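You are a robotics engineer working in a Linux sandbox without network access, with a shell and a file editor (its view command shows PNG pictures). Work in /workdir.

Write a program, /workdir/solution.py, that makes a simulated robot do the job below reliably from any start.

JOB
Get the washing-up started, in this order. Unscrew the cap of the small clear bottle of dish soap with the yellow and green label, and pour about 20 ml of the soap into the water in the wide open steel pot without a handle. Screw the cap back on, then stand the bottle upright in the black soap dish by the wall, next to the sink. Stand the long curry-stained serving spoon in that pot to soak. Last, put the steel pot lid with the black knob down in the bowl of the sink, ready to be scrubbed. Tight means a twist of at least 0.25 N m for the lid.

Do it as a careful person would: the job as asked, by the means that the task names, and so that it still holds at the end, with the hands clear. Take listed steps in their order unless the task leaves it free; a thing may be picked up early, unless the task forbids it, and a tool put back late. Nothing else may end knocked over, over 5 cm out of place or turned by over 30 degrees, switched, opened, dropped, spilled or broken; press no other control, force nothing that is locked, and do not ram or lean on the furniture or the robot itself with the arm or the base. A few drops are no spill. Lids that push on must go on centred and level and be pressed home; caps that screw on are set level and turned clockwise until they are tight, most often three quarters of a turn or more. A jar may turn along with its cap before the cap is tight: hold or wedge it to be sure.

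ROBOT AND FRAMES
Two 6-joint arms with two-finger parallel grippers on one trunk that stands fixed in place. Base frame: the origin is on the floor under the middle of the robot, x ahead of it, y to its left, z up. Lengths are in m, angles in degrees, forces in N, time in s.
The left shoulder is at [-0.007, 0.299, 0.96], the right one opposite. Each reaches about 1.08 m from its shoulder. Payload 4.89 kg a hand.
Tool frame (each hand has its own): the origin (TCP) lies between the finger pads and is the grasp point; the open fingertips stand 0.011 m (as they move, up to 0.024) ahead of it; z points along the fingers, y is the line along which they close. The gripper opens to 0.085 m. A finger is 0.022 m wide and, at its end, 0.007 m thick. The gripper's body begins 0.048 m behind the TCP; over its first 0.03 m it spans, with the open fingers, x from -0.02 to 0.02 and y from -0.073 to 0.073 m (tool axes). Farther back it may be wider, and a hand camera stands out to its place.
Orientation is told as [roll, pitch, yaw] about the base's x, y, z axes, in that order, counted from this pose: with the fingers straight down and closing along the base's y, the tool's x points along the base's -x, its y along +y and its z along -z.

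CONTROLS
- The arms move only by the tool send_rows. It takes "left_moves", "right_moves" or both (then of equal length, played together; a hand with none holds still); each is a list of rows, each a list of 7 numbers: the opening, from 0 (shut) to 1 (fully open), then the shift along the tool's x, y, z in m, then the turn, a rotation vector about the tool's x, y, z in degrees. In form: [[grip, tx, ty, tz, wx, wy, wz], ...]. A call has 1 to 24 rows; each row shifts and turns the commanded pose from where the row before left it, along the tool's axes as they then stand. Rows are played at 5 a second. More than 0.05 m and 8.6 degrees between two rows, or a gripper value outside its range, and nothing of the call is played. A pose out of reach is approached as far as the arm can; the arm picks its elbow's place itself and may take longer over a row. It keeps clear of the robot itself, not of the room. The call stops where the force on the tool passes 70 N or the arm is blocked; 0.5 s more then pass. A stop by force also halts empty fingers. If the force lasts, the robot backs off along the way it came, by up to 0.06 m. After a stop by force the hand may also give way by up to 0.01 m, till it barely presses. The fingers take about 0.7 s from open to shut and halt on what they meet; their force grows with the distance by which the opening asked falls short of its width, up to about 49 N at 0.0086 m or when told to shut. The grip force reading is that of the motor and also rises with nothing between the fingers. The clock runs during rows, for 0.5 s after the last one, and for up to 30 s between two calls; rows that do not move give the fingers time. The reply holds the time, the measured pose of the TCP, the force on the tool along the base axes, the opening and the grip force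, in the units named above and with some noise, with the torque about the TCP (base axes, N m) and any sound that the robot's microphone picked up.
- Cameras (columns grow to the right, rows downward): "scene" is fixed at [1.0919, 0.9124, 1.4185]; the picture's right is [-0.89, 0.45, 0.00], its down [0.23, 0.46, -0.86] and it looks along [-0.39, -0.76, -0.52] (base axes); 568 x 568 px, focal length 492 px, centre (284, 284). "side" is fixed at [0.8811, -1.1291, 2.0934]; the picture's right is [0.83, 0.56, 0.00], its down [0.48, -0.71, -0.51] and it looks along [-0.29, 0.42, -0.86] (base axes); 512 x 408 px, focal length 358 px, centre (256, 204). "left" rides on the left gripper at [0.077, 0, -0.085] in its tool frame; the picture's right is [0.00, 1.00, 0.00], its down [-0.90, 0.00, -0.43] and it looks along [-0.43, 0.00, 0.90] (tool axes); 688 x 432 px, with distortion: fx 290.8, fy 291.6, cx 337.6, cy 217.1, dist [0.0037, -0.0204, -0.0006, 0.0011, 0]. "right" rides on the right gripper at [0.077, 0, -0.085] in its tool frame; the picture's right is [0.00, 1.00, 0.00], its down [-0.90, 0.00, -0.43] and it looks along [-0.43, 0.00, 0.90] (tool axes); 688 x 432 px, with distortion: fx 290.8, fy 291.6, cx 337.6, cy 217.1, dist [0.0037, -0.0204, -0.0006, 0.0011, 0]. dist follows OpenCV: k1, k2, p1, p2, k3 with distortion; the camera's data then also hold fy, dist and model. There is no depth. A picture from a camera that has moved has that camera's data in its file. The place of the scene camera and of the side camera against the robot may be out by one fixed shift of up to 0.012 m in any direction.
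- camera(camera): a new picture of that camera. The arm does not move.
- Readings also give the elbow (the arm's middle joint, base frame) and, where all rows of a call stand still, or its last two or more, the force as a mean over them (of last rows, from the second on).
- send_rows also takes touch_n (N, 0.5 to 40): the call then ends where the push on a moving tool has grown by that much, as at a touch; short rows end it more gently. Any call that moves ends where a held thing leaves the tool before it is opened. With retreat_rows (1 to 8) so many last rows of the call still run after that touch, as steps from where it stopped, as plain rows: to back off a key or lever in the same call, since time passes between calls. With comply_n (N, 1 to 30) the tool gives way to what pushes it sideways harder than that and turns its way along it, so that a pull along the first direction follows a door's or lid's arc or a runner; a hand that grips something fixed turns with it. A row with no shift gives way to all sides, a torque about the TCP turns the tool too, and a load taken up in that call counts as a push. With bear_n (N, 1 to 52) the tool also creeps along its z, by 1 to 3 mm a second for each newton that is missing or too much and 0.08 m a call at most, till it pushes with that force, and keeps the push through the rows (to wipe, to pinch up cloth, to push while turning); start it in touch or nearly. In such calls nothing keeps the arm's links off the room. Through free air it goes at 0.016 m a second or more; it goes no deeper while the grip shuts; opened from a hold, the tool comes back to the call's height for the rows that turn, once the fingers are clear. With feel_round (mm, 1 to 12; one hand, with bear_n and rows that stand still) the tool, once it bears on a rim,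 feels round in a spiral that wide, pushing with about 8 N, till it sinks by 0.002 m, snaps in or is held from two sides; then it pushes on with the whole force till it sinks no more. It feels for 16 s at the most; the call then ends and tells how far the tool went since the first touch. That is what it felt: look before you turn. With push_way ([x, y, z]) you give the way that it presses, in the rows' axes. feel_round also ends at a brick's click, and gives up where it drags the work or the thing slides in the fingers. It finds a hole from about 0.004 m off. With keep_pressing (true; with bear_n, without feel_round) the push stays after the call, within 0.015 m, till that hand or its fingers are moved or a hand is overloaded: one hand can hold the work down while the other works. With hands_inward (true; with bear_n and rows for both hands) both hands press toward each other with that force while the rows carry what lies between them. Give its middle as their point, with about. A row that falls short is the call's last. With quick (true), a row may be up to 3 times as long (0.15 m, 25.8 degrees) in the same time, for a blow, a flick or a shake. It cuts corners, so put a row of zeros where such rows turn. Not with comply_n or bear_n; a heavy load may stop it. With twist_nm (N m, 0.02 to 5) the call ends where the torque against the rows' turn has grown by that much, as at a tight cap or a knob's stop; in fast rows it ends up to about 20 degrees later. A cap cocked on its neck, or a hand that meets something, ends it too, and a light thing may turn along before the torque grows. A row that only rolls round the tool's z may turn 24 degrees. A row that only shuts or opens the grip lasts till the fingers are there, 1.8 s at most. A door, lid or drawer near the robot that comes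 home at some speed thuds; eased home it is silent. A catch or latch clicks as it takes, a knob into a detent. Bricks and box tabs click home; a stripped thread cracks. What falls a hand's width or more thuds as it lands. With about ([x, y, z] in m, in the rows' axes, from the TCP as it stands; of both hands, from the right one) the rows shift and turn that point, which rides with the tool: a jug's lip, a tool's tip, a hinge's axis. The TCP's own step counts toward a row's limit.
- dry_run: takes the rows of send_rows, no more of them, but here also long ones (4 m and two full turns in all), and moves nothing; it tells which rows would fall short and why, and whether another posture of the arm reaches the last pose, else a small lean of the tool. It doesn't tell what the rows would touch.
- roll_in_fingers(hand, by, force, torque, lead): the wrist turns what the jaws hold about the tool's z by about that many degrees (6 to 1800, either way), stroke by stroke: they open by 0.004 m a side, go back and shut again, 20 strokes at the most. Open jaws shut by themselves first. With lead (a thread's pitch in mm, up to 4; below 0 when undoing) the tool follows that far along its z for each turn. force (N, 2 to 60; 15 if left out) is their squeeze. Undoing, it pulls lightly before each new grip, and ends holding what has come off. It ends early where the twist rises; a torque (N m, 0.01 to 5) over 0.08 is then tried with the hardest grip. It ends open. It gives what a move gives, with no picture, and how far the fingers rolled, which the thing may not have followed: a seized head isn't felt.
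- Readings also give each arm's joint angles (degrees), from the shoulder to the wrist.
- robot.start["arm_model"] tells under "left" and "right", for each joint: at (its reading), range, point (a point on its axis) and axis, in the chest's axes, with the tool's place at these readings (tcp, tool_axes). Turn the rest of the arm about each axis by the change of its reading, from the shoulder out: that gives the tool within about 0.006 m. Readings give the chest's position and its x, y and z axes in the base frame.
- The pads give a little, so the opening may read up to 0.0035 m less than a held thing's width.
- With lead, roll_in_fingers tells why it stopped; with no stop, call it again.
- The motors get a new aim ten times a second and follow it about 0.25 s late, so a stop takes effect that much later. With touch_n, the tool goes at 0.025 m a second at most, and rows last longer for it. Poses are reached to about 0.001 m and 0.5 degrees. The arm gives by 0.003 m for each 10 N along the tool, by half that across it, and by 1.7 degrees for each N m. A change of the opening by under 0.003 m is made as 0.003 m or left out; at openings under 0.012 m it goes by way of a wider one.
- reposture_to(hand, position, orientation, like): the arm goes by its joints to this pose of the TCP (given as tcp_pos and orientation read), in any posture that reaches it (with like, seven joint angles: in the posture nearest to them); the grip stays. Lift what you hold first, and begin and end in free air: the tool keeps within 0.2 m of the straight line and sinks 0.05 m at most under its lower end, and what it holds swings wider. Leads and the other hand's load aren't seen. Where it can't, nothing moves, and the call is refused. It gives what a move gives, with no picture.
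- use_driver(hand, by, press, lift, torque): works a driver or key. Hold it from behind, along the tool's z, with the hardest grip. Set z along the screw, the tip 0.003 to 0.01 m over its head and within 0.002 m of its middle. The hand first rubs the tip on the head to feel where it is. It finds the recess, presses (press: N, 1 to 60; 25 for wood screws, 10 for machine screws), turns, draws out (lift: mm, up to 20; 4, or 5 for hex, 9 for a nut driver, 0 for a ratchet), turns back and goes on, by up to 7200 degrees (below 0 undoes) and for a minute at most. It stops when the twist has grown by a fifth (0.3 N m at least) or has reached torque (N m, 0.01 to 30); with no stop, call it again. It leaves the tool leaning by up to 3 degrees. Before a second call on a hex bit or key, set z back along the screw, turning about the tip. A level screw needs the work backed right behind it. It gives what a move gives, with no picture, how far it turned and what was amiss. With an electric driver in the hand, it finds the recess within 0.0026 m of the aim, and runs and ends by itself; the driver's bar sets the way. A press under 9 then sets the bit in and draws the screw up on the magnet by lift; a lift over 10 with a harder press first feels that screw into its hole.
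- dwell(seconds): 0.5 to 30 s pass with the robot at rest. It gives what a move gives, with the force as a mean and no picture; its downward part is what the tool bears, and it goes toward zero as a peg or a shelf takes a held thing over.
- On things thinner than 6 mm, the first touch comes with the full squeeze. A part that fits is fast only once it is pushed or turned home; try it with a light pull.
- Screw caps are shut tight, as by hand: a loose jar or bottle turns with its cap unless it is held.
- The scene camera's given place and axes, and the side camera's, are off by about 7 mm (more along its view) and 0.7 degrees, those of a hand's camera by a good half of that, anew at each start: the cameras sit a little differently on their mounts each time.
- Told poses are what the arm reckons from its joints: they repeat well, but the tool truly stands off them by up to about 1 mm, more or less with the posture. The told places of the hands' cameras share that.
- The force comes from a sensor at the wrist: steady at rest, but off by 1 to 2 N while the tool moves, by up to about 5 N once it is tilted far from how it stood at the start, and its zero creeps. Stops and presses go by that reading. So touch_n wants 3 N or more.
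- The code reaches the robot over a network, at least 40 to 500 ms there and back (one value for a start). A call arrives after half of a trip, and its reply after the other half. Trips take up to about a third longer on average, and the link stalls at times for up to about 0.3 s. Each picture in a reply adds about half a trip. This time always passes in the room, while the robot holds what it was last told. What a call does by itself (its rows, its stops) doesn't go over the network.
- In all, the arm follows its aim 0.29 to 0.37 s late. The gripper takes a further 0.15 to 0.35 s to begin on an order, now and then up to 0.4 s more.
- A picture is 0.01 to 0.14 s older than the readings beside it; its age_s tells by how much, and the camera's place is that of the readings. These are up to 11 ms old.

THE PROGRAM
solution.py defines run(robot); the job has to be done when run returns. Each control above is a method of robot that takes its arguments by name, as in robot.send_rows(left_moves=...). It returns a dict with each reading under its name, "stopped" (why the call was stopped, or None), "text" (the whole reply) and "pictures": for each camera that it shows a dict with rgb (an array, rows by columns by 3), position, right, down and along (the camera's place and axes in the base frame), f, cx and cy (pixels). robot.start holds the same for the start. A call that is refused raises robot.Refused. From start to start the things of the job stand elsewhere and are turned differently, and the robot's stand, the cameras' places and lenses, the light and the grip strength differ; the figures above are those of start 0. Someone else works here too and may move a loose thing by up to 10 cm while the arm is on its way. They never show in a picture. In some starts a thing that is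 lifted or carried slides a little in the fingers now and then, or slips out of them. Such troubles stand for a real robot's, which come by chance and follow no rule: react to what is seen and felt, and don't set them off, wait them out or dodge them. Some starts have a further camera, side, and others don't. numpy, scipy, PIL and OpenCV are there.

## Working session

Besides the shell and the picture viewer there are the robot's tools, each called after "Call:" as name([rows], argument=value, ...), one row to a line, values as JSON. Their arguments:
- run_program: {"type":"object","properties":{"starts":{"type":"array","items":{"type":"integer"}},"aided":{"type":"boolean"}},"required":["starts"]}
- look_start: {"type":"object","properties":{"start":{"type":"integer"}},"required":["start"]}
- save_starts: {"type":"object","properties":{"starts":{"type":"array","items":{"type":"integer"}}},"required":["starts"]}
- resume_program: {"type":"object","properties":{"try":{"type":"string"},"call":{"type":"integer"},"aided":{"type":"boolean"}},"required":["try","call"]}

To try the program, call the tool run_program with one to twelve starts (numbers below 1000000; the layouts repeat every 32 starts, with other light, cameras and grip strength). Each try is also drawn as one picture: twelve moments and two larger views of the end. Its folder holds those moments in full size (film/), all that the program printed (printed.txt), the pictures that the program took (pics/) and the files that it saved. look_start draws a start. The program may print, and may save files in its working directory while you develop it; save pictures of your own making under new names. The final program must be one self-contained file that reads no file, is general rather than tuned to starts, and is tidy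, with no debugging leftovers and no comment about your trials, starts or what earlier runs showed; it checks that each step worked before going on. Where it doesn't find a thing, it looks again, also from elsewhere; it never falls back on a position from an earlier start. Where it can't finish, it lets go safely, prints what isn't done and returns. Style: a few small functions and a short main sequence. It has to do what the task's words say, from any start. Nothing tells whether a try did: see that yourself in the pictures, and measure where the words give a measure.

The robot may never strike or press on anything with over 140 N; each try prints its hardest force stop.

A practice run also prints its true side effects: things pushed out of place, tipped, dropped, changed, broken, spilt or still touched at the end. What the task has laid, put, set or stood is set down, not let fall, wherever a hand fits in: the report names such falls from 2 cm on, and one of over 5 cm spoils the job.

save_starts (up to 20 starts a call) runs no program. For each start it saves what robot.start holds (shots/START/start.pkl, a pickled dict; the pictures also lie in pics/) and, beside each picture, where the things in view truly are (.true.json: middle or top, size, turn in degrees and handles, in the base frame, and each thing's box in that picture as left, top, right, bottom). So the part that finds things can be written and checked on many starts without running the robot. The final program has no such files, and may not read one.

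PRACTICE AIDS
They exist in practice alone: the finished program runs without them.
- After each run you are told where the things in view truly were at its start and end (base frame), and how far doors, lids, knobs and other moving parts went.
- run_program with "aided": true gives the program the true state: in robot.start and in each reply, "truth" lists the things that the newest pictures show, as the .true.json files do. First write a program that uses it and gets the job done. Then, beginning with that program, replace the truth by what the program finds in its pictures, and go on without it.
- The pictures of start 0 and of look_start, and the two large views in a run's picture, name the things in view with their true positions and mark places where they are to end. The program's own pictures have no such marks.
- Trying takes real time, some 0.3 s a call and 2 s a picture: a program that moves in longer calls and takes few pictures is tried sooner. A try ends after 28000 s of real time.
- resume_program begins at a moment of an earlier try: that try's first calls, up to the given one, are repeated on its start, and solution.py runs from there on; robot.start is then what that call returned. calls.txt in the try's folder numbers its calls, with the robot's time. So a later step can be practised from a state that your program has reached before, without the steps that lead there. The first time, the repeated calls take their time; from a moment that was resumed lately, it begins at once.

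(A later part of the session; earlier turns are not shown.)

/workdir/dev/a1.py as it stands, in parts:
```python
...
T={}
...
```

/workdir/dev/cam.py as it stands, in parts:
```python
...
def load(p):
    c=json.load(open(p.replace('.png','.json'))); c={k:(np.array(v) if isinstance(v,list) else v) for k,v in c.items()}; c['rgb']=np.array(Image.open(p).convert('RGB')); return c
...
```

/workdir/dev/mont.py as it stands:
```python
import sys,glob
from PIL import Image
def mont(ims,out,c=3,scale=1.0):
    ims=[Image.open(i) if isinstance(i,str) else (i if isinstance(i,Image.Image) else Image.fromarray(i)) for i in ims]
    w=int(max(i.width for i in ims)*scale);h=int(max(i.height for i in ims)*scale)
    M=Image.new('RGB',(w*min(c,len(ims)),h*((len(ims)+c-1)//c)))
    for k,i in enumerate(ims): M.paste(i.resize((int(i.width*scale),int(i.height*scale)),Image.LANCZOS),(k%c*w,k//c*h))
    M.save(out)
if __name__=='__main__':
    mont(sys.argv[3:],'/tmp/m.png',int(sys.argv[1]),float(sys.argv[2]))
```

```bash
cd /workdir; cat > dev/pic.py <<'E'
import glob,pickle,re,numpy as np,os
from cam import *
from mont import mont
_c={}
def log(d):
    if d not in _c: _c[d]=pickle.load(open(d+'/log.pkl','rb'))
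    return _c[d]
def pics(tag,batch='008',side=None):
    out=[]
    for d in sorted(glob.glob(f'/workdir/runs/{batch}_start*'),key=lambda d:int(d.split('start')[1])):
        if not os.path.exists(d+'/log.txt'): continue
        for l in open(d+'/log.txt'):
            m=re.match(r'PIC (\d+) (\w+) ?(.*)',l)
            if m and re.fullmatch(tag,m[3].strip()) and side in (None,m[2]):
                n=int(m[1]); c=load(f'{d}/pics/{n:03d}_{m[2]}.png'); c.update(run=d,n=n,start=int(d.split('start')[1]),tag=m[3],side=m[2])
                L=log(d); rd={}; T={}
                for e in L[:n]:
                    rd.update(e)
                    for t in e.get('truth',[]):
                        if 'centre' in t or t['name'] not in T: T[t['name']]=t
                c['rd']=rd; c['T']=T; c['seen']={t['name']:t for t in L[n-1].get('truth',[])}; out.append(c)
    return out
E
cd dev; python3 -c "
from pic import *
P=pics('survey',side='right'); mont([p['rgb'] for p in P],'/tmp/m.png',3,0.9); print([p['start'] for p in P])"
```

```text
Traceback (most recent call last):
  File "<string>", line 3, in <module>
    P=pics('survey',side='right'); mont([p['rgb'] for p in P],'/tmp/m.png',3,0.9); print([p['start'] for p in P])
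  File "/workdir/dev/pic.py", line 15, in pics
    n=int(m[1]); c=load(f'{d}/pics/{n:03d}_{m[2]}.png'); c.update(run=d,n=n,start=int(d.split('start')[1]),tag=m[3],side=m[2])
                   ~~~~^^^^^^^^^^^^^^^^^^^^^^^^^^^^^^^^
  File "/workdir/dev/cam.py", line 5, in load
    c=json.load(open(p.replace('.png','.json'))); c={k:(np.array(v) if isinstance(v,list) else v) for k,v in c.items()}; c['rgb']=np.array(Image.open(p).convert('RGB')); return c
                ~~~~^^^^^^^^^^^^^^^^^^^^^^^^^^^
FileNotFoundError: [Errno 2] No such file or directory: '/workdir/runs/008_start0/pics/004_right.json'
```

```bash
cd /workdir; ls runs/008_start0/pics | head -80 | tr '\n' ' '; head -12 runs/008_start0/calls.txt | cut -c1-200; du -sh runs; df -h /workdir | tail -1
```

```text
000_left.json 000_left.png 000_right.json 000_right.png 000_scene.json 000_scene.png 000_side.json 000_side.png 002_left.json 002_left.png 005_right.json 005_right.png 007_right.json 007_right.png 009_right.json 009_right.png 015_right.json 015_right.png 021_right.json 021_right.png 025_right.json 025_right.png 027_right.json 027_right.png 032_left.json 032_left.png 034_left.json 034_left.png 038_left.json 038_left.png 040_left.json 040_left.png 044_right.json 044_right.png 045_left.json 045_left.png 048_left.json 048_left.png 053_right.json 053_right.png 056_left.json 056_left.png 060_right.json 060_right.png 062_left.json 062_left.png 068_left.json 068_left.png 073_left.json 073_left.png 076_right.json 076_right.png 078_right.json 078_right.png 081_right.json 081_right.png 093_left.json 093_left.png 097_right.json 097_right.png 100_right.json 100_right.png 102_right.json 102_right.png 108_right.json 108_right.png 114_right.json 114_right.png 117_left.json 117_left.png 119_left.json 119_left.png 122_left.json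 122_left.png 127_left.json 127_left.png 129_left.json 129_left.png 132_left.json 132_left.png 1 2.8 s send_rows
2 3.0 s camera
3 6.3 s send_rows
4 6.5 s camera
5 8.7 s send_rows
6 8.9 s camera
7 10.9 s send_rows
8 11.2 s camera
9 12.3 s send_rows
10 14.3 s send_rows
11 17.8 s send_rows
12 18.0 s camera
526M	runs
/dev/vda        252G  2.1G   80G   3% /
```

```bash
cd /workdir/dev; cat > pic.py <<'E'
import glob,pickle,re,numpy as np,os
from cam import *
from mont import mont
_c={}
def log(d):
    if d not in _c: _c[d]=pickle.load(open(d+'/log.pkl','rb'))
    return _c[d]
def pics(tag,batch='008',side=None,starts=None):
    out=[]
    for d in sorted(glob.glob(f'/workdir/runs/{batch}_start*'),key=lambda d:(int(d.split('start')[1]),d)):
        if not os.path.exists(d+'/log.txt') or not os.path.exists(d+'/log.pkl'): continue
        if starts is not None and int(d.split('start')[1]) not in starts: continue
        files=sorted([f for f in glob.glob(d+'/pics/*.png') if not os.path.basename(f).startswith('000')],key=lambda f:int(os.path.basename(f).split('_')[0]))
        lines=[m for m in (re.match(r'PIC (\d+) (\w+) ?(.*)',l) for l in open(d+'/log.txt')) if m]
        for m,f in zip(lines,files):
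            assert m[2] in f,(m,f)
            if re.fullmatch(tag,m[3].strip()) and side in (None,m[2]):
                n=int(m[1]); c=load(f); c.update(run=d,n=n,start=int(d.split('start')[1]),tag=m[3],side=m[2],file=f)
                L=log(d); rd={}; T={}
                for e in L[:n]:
                    rd.update(e)
                    for t in e.get('truth',[]):
                        if 'centre' in t or t['name'] not in T: T[t['name']]=t
                c['rd']=rd; c['T']=T; c['seen']={t['name']:t for t in L[n-1].get('truth',[])}; out.append(c)
    return out
E
python3 -c "
from pic import *
P=pics('survey',side='right'); mont([p['rgb'] for p in P],'/tmp/m.png',3,0.9); print([p['start'] for p in P]); print(P[0]['seen'])"
```

```text
[0, 3, 5, 6, 9, 12, 14, 17, 19, 23, 26, 30]
{'dish soap bottle': {'name': 'dish soap bottle', 'centre': [0.697, -0.003, 0.93], 'size': [0.058, 0.043, 0.16], 'yaw': 21.0, 'tilt': 0, 'foot_top_z': [0.85, 1.01]}, 'rice pot': {'name': 'rice pot', 'top': [0.8, 0.25, 0.854], 'size': [0.129, 0.129], 'yaw': -180.0}, 'black soap dish': {'name': 'black soap dish', 'top': [0.555, -1.184, 0.854], 'size': [0.19, 0.116], 'yaw': 180.0}, 'serving spoon': {'name': 'serving spoon', 'centre': [0.754, 0.498, 0.861], 'size': [0.268, 0.057, 0.021], 'yaw': 56.0, 'tilt': 0, 'foot_top_z': [0.85, 0.872], 'handles': [[0.733, 0.467, 0.86]]}, 'pot lid': {'name': 'pot lid', 'centre': [0.739, -0.95, 0.878], 'size': [0.216, 0.216, 0.056], 'yaw': -83.0, 'tilt': 0, 'foot_top_z': [0.85, 0.905], 'handles': [[0.739, -0.95, 0.898]]}, 'sink': {'name': 'sink', 'top': [0.14, -1.0, 0.68], 'size': [0.32, 0.27], 'yaw': -180.0}, 'lid': {'name': 'lid', 'centre': [0.697, -0.003, 1.002], 'size': [0.029, 0.029, 0.022], 'yaw': 21.0, 'tilt': 0, 'foot_top_z': [0.991, 1.013]}, 'sponge':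 {'name': 'sponge', 'centre': [0.955, 0.39, 0.866], 'corners': [[0.977, 0.341, 0.853], [0.992, 0.429, 0.853], [0.933, 0.439, 0.867], [0.918, 0.351, 0.879]], 'top_z': 0.882}, 'curd bowl': {'name': 'curd bowl', 'centre': [0.925, -0.045, 0.872], 'size': [0.102, 0.099, 0.043], 'yaw': -180.0, 'tilt': 0, 'foot_top_z': [0.85, 0.893]}}
```

View /tmp/m.png

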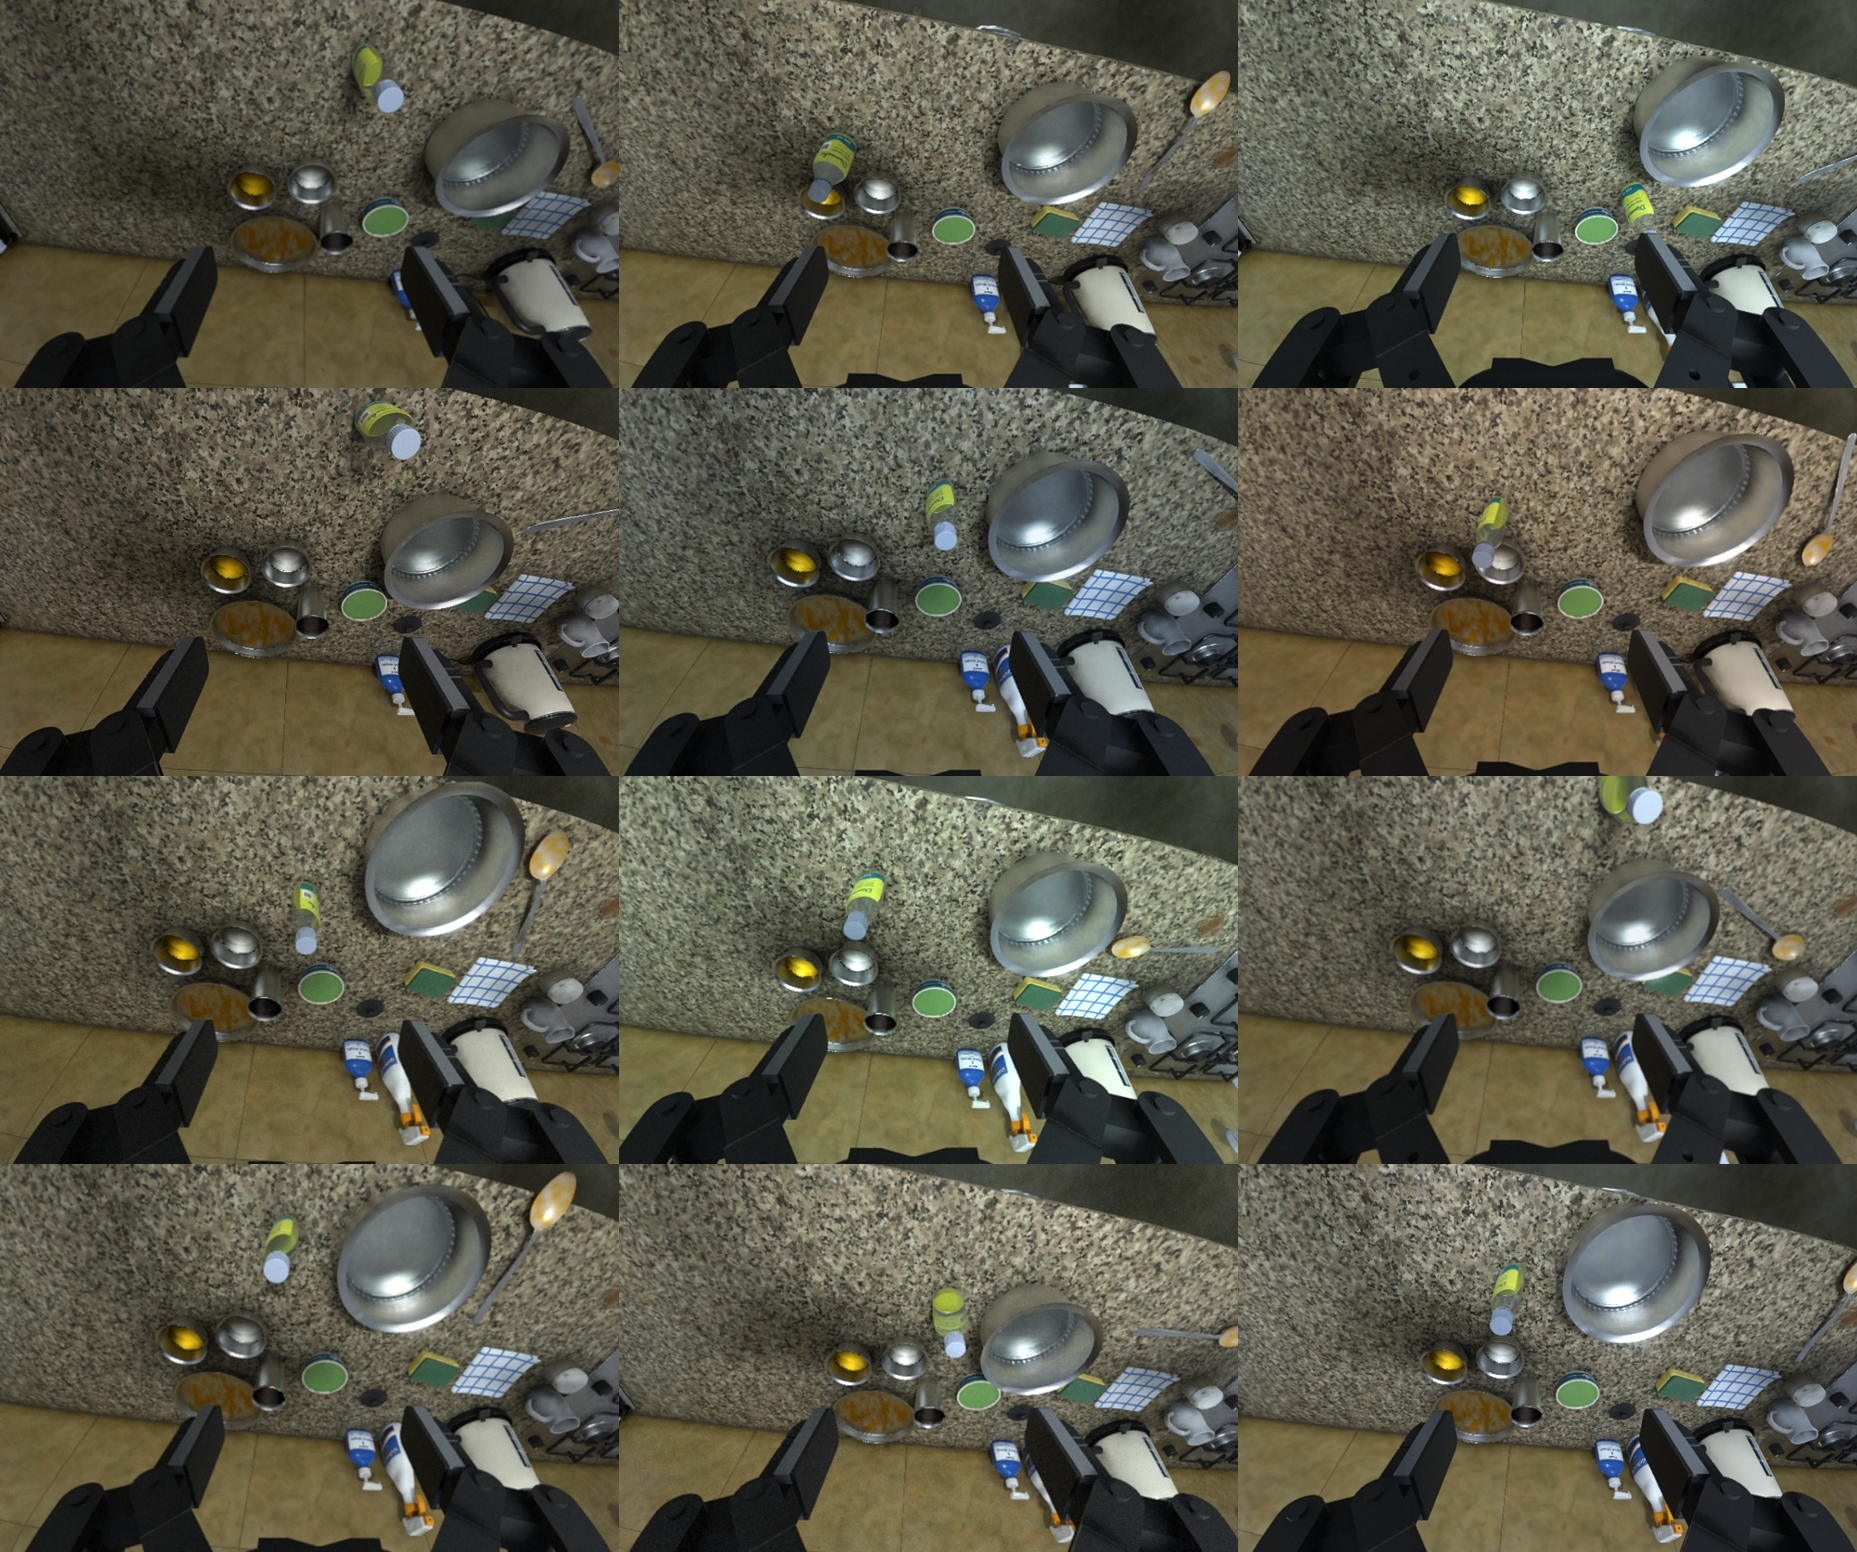

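```bash
cd /workdir/dev; python3 -c "
from pic import *
P=pics('cap hover|cap at|cap carried|W hover|W at',starts=[3,5,26]); P=[p for p in P if p['n']<30]; mont([p['rgb'] for p in P],'/tmp/m.png',5,0.56); print([(p['start'],p['tag']) for p in P])
P=pics('yaw0|yaw1|open|gripped|cap off',starts=[3,5,26]); mont([p['rgb'] for p in P],'/tmp/m2.png',5,0.56)"
```

```text
[(3, 'cap hover'), (3, 'cap at'), (3, 'cap carried'), (3, 'W hover'), (3, 'W at'), (5, 'cap hover'), (5, 'cap at'), (5, 'cap carried'), (5, 'W hover'), (5, 'W at'), (26, 'cap hover'), (26, 'cap at'), (26, 'cap carried'), (26, 'W hover'), (26, 'W at')]
```

View /tmp/m.png

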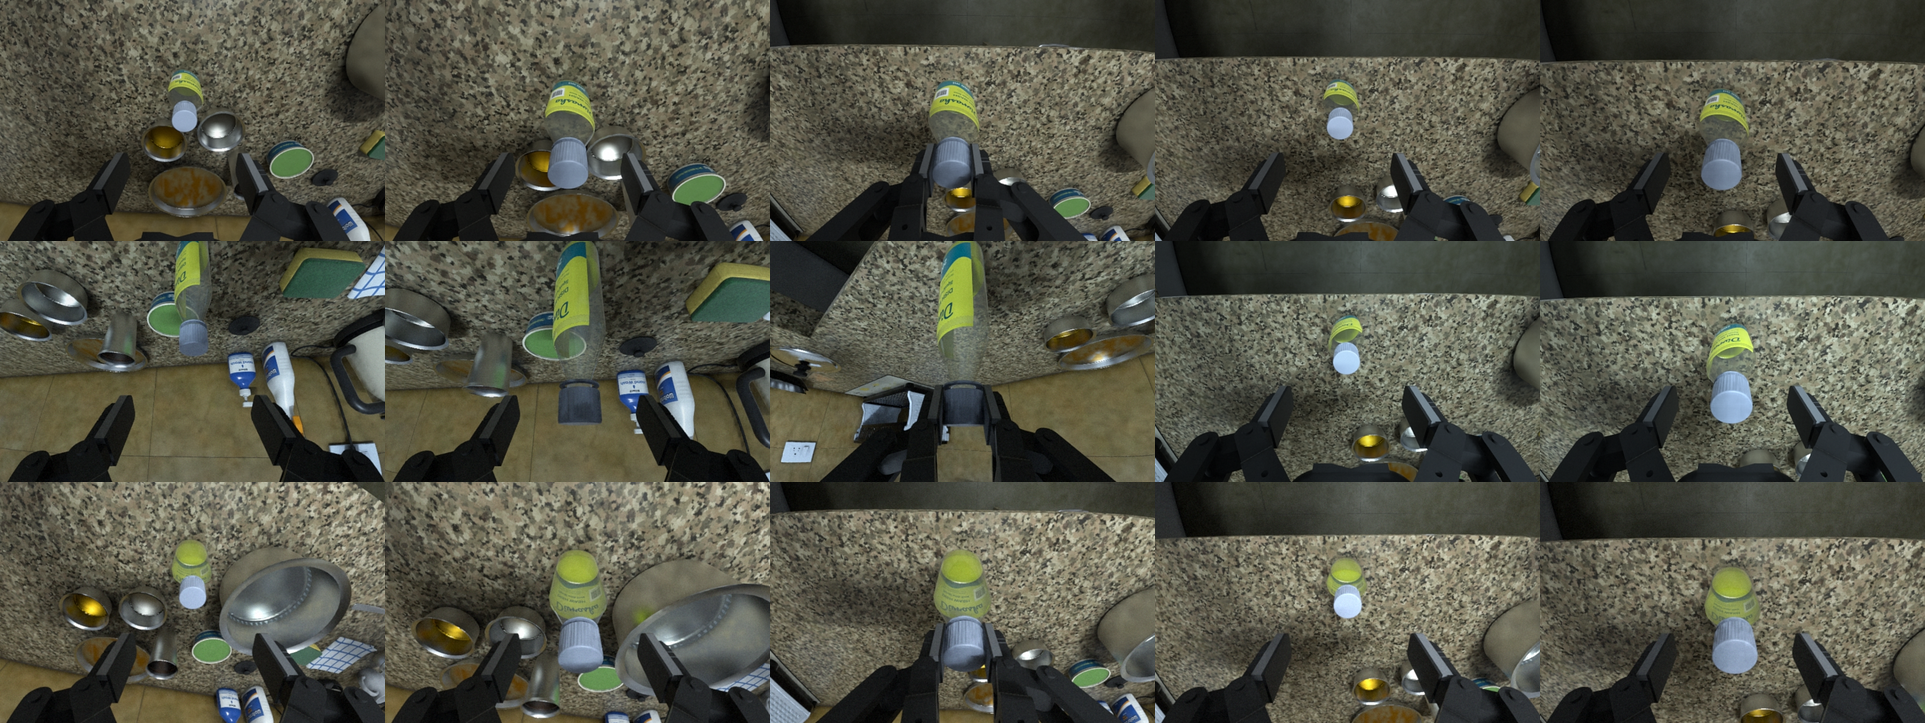

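View /tmp/m2.png

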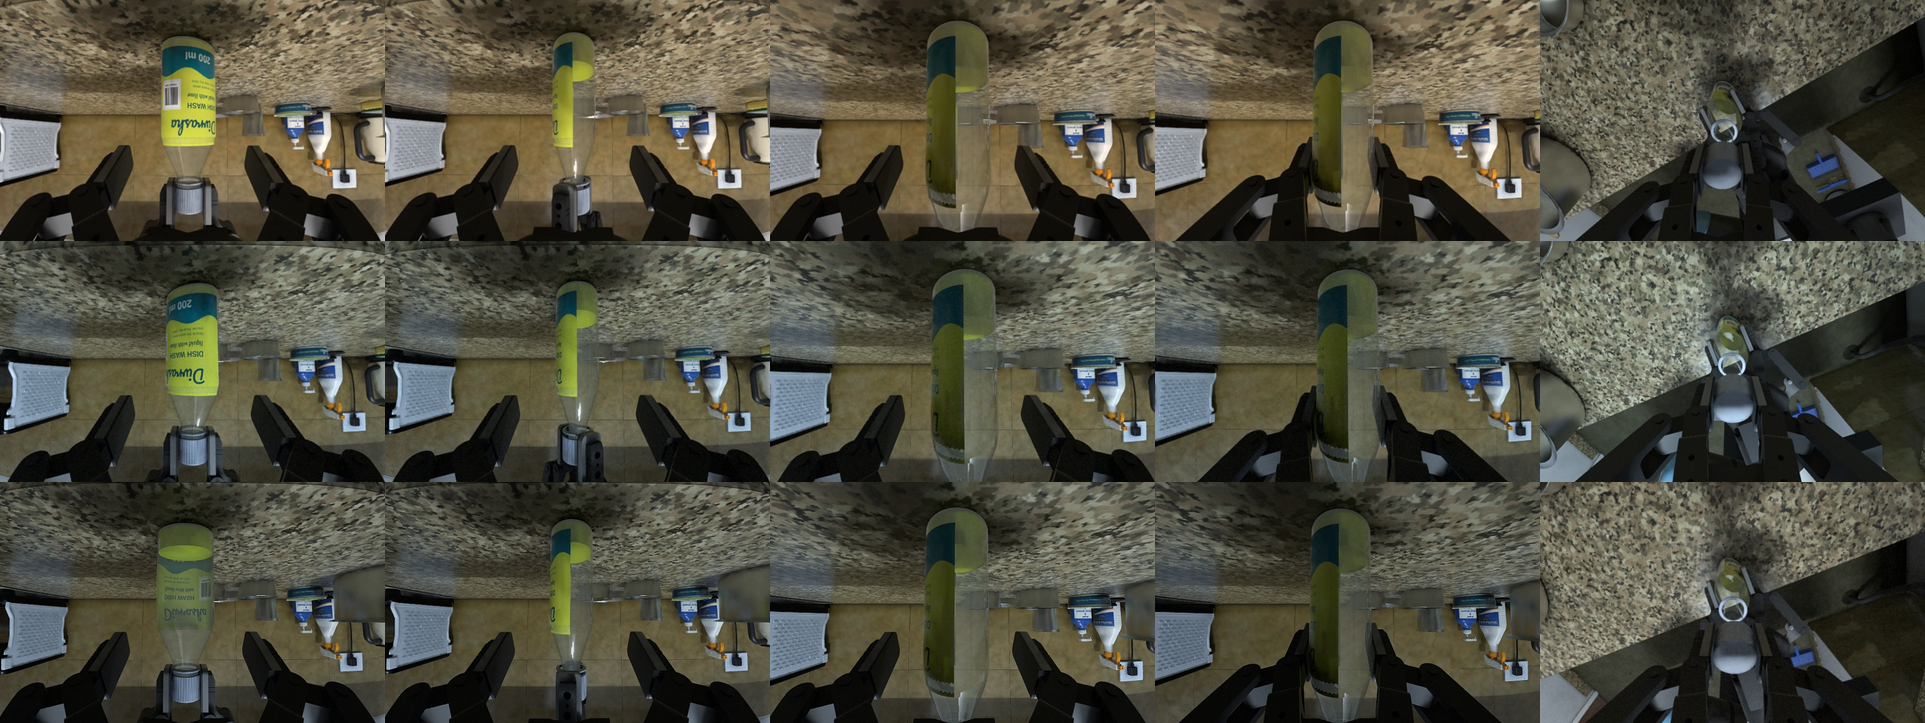

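```bash
cd /workdir/dev; python3 -c "
from pic import *
P=pics('level0|level0b|level1|level2|level3|level4',starts=[0,3,5,12,26,30]); mont([p['rgb'][:330,220:470] for p in P],'/tmp/m.png',12,0.64); print([(p['start'],p['tag']) for p in P][:7])
P=pics('pot|pouring|neck|neck near|cap on',starts=[3,5,26]); mont([p['rgb'] for p in P],'/tmp/m2.png',5,0.56)"
```

```text
[(0, 'level0'), (0, 'level0b'), (0, 'level1'), (0, 'level2'), (0, 'level3'), (0, 'level4'), (3, 'level0')]
```

View /tmp/m.png

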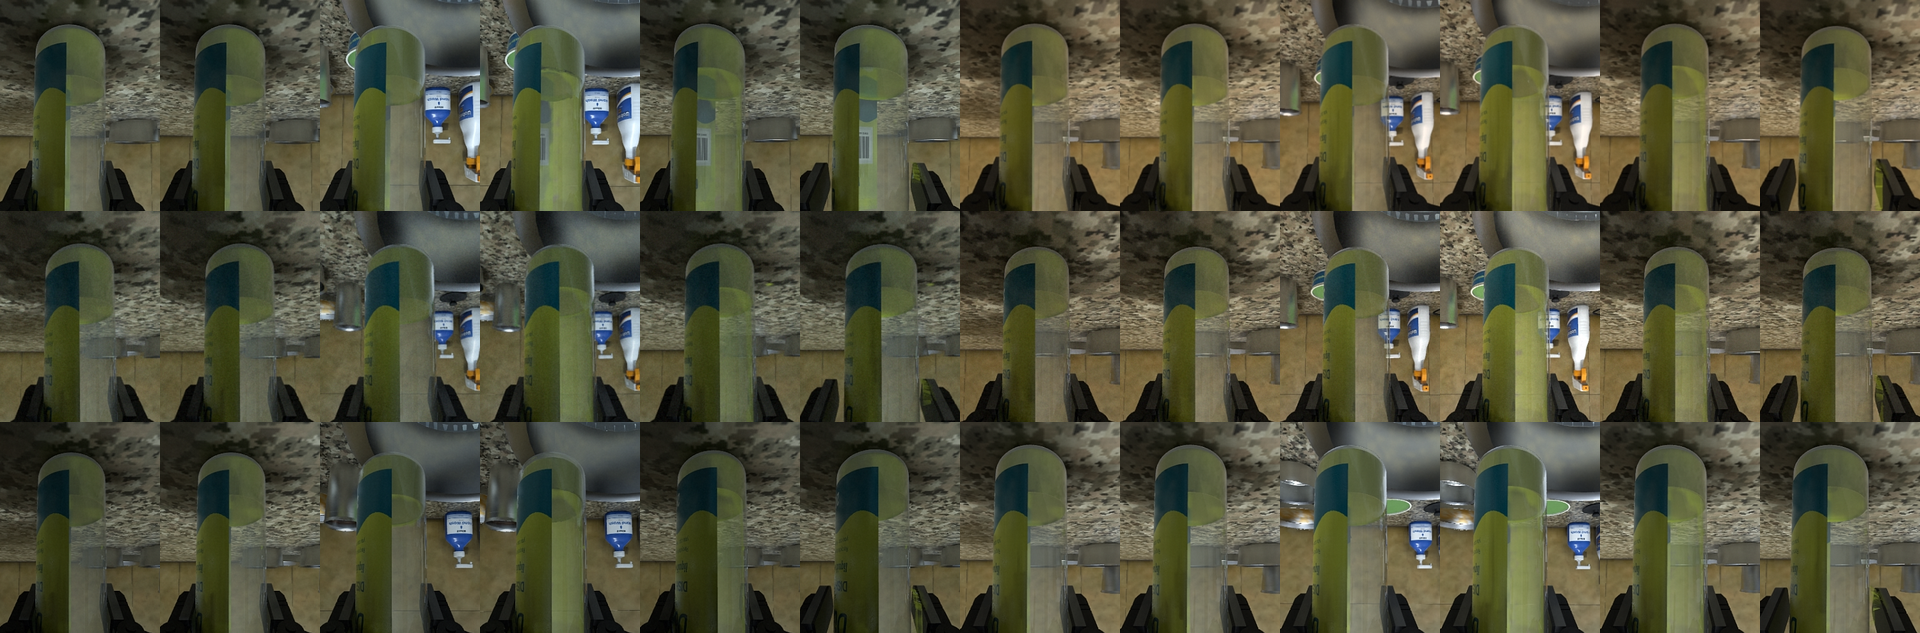

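View /tmp/m2.png

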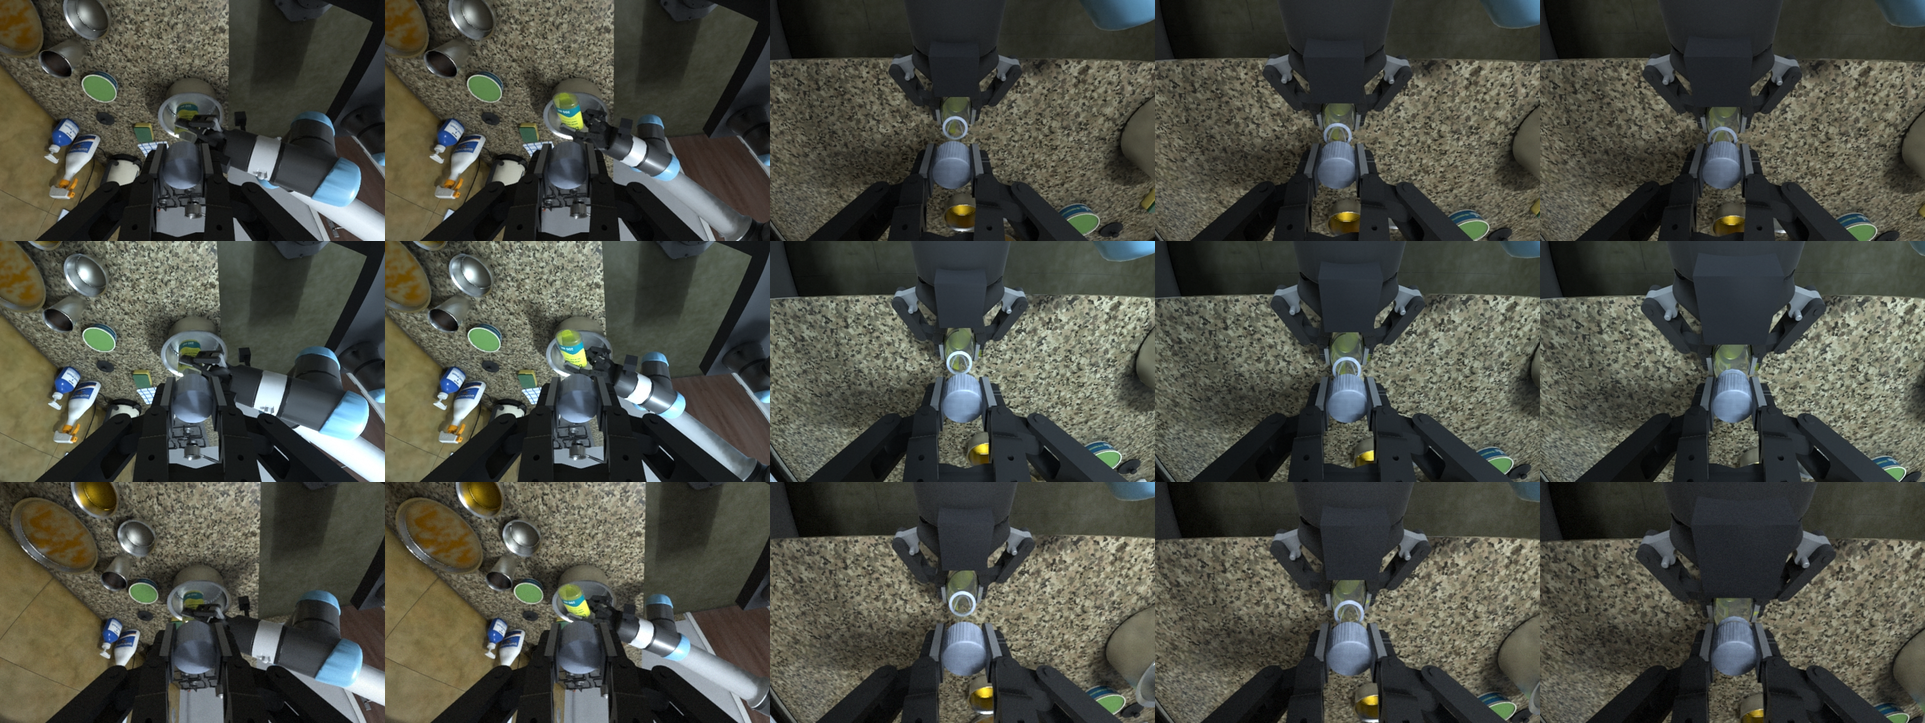

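```bash
cd /workdir/dev; python3 -c "
from pic import *
P=pics('yaw1|open|level0b|level2|level3|level4',starts=[0,3,5,26]); ims=[]
for p in P:
    a=p['rgb'][25:215,270:430].astype(float); a=np.clip(a/np.percentile(a,98)*235,0,255).astype('uint8'); ims.append(a)
mont(ims,'/tmp/m.png',6,2.0)"
```

```text
(no output)
```

View /tmp/m.png

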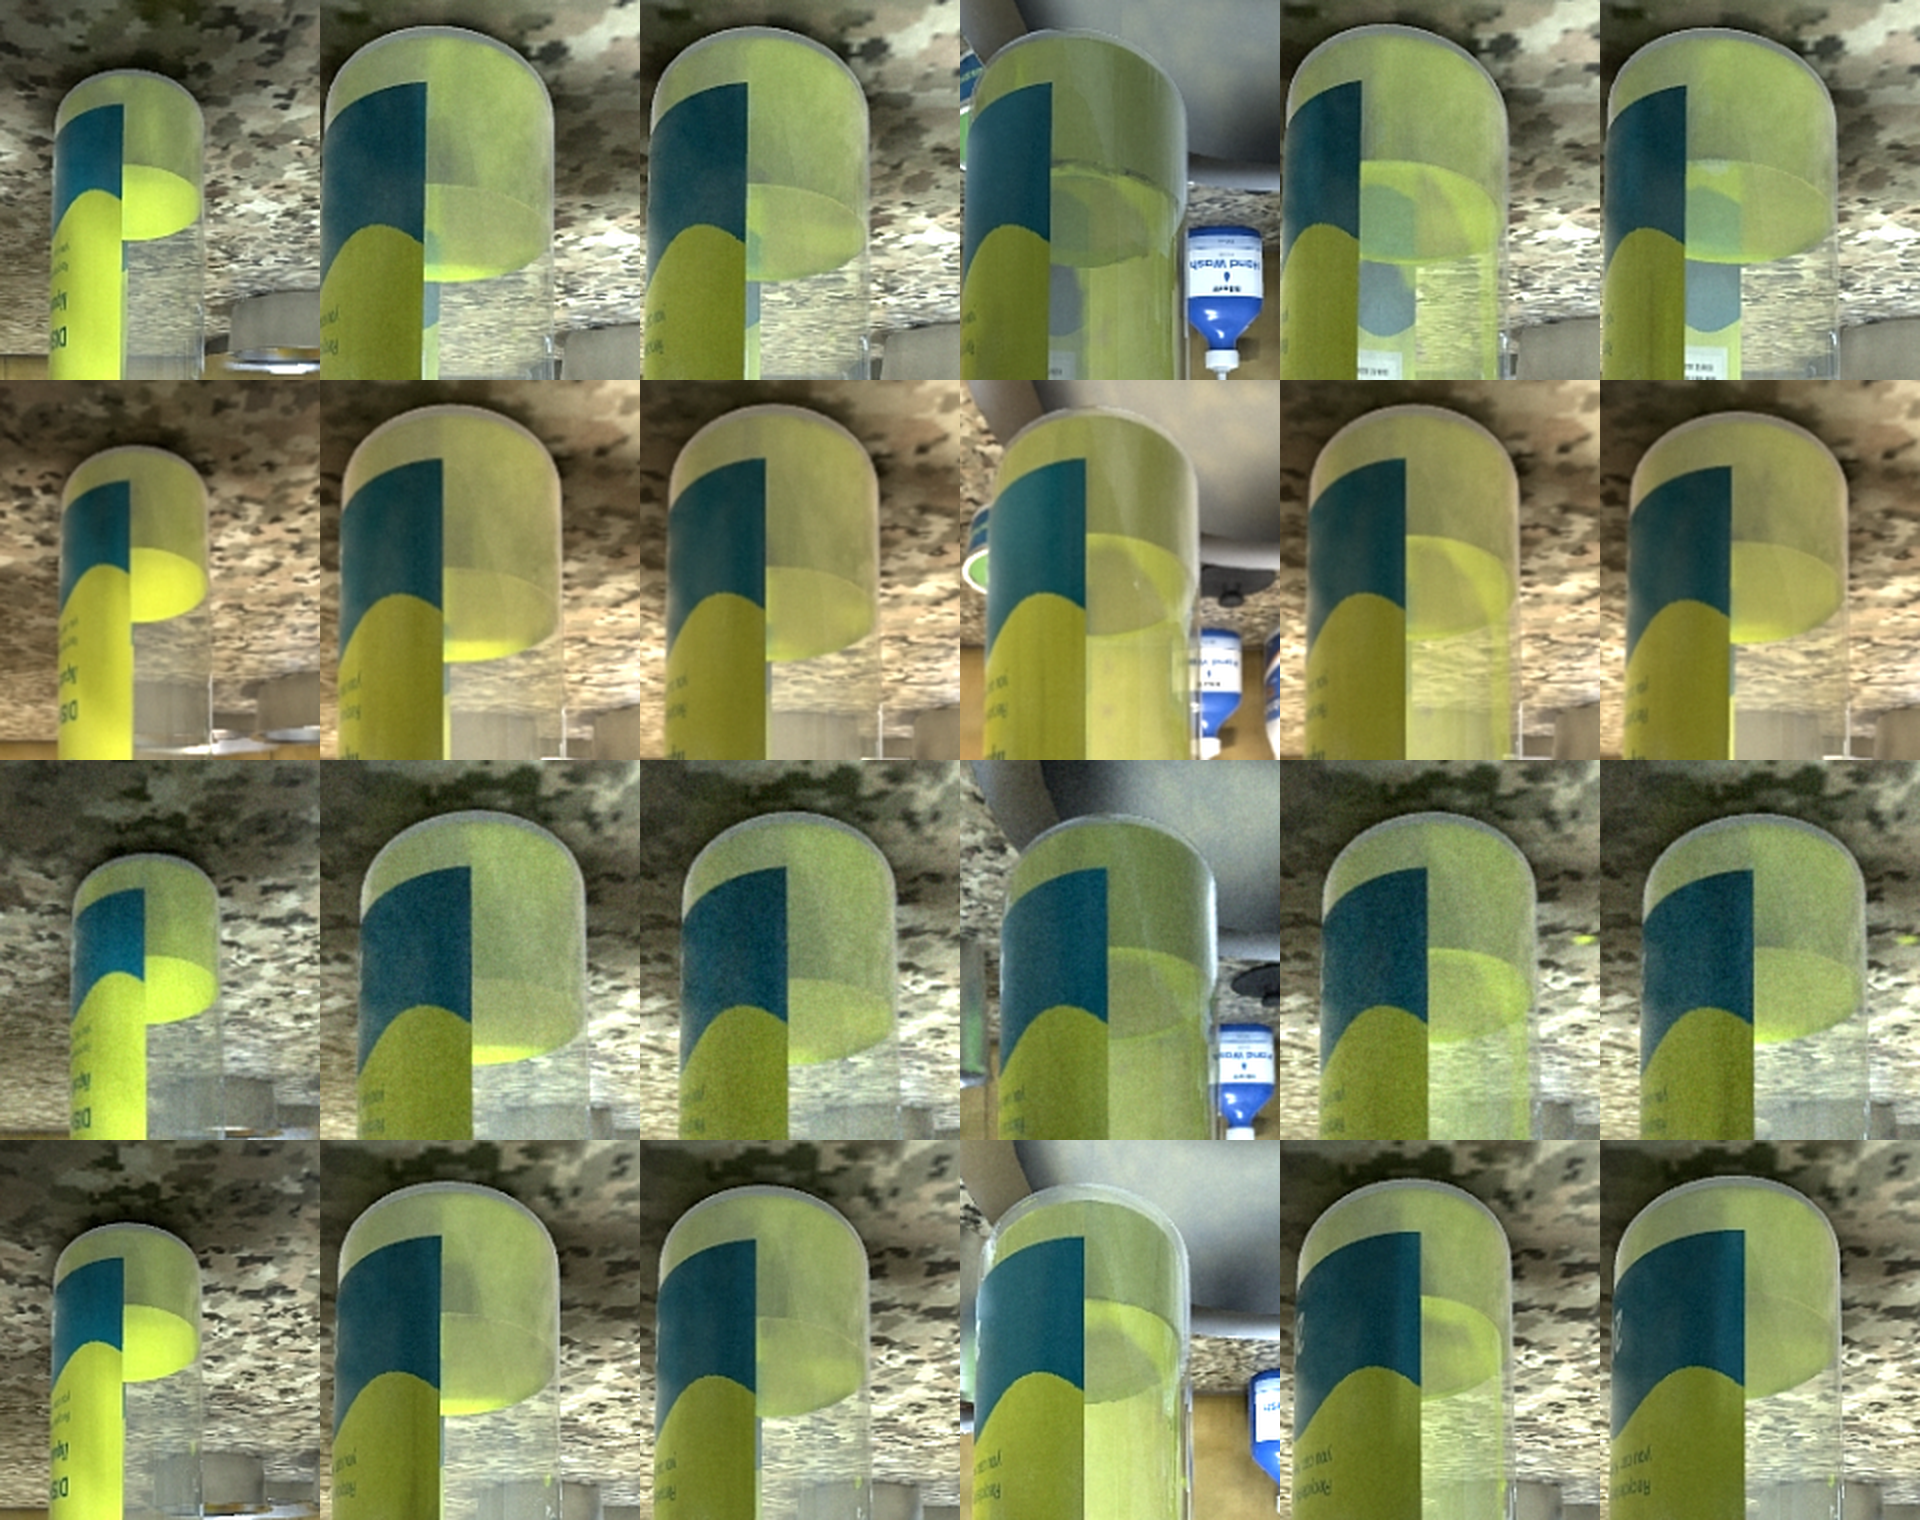

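```bash
cd /workdir/dev; python3 -c "
from pic import *
P=pics('survey2|spoon hover|spoon near|spoon held|spoon over pot|spoon end',starts=[3,9,26,30]); mont([p['rgb'] for p in P],'/tmp/m.png',6,0.47)
P=pics('dish|sink|lid survey|lid hover|lid at|lid carried',starts=[3,5,26,30]); mont([p['rgb'] for p in P],'/tmp/m2.png',6,0.47)"
```

```text
(no output)
```

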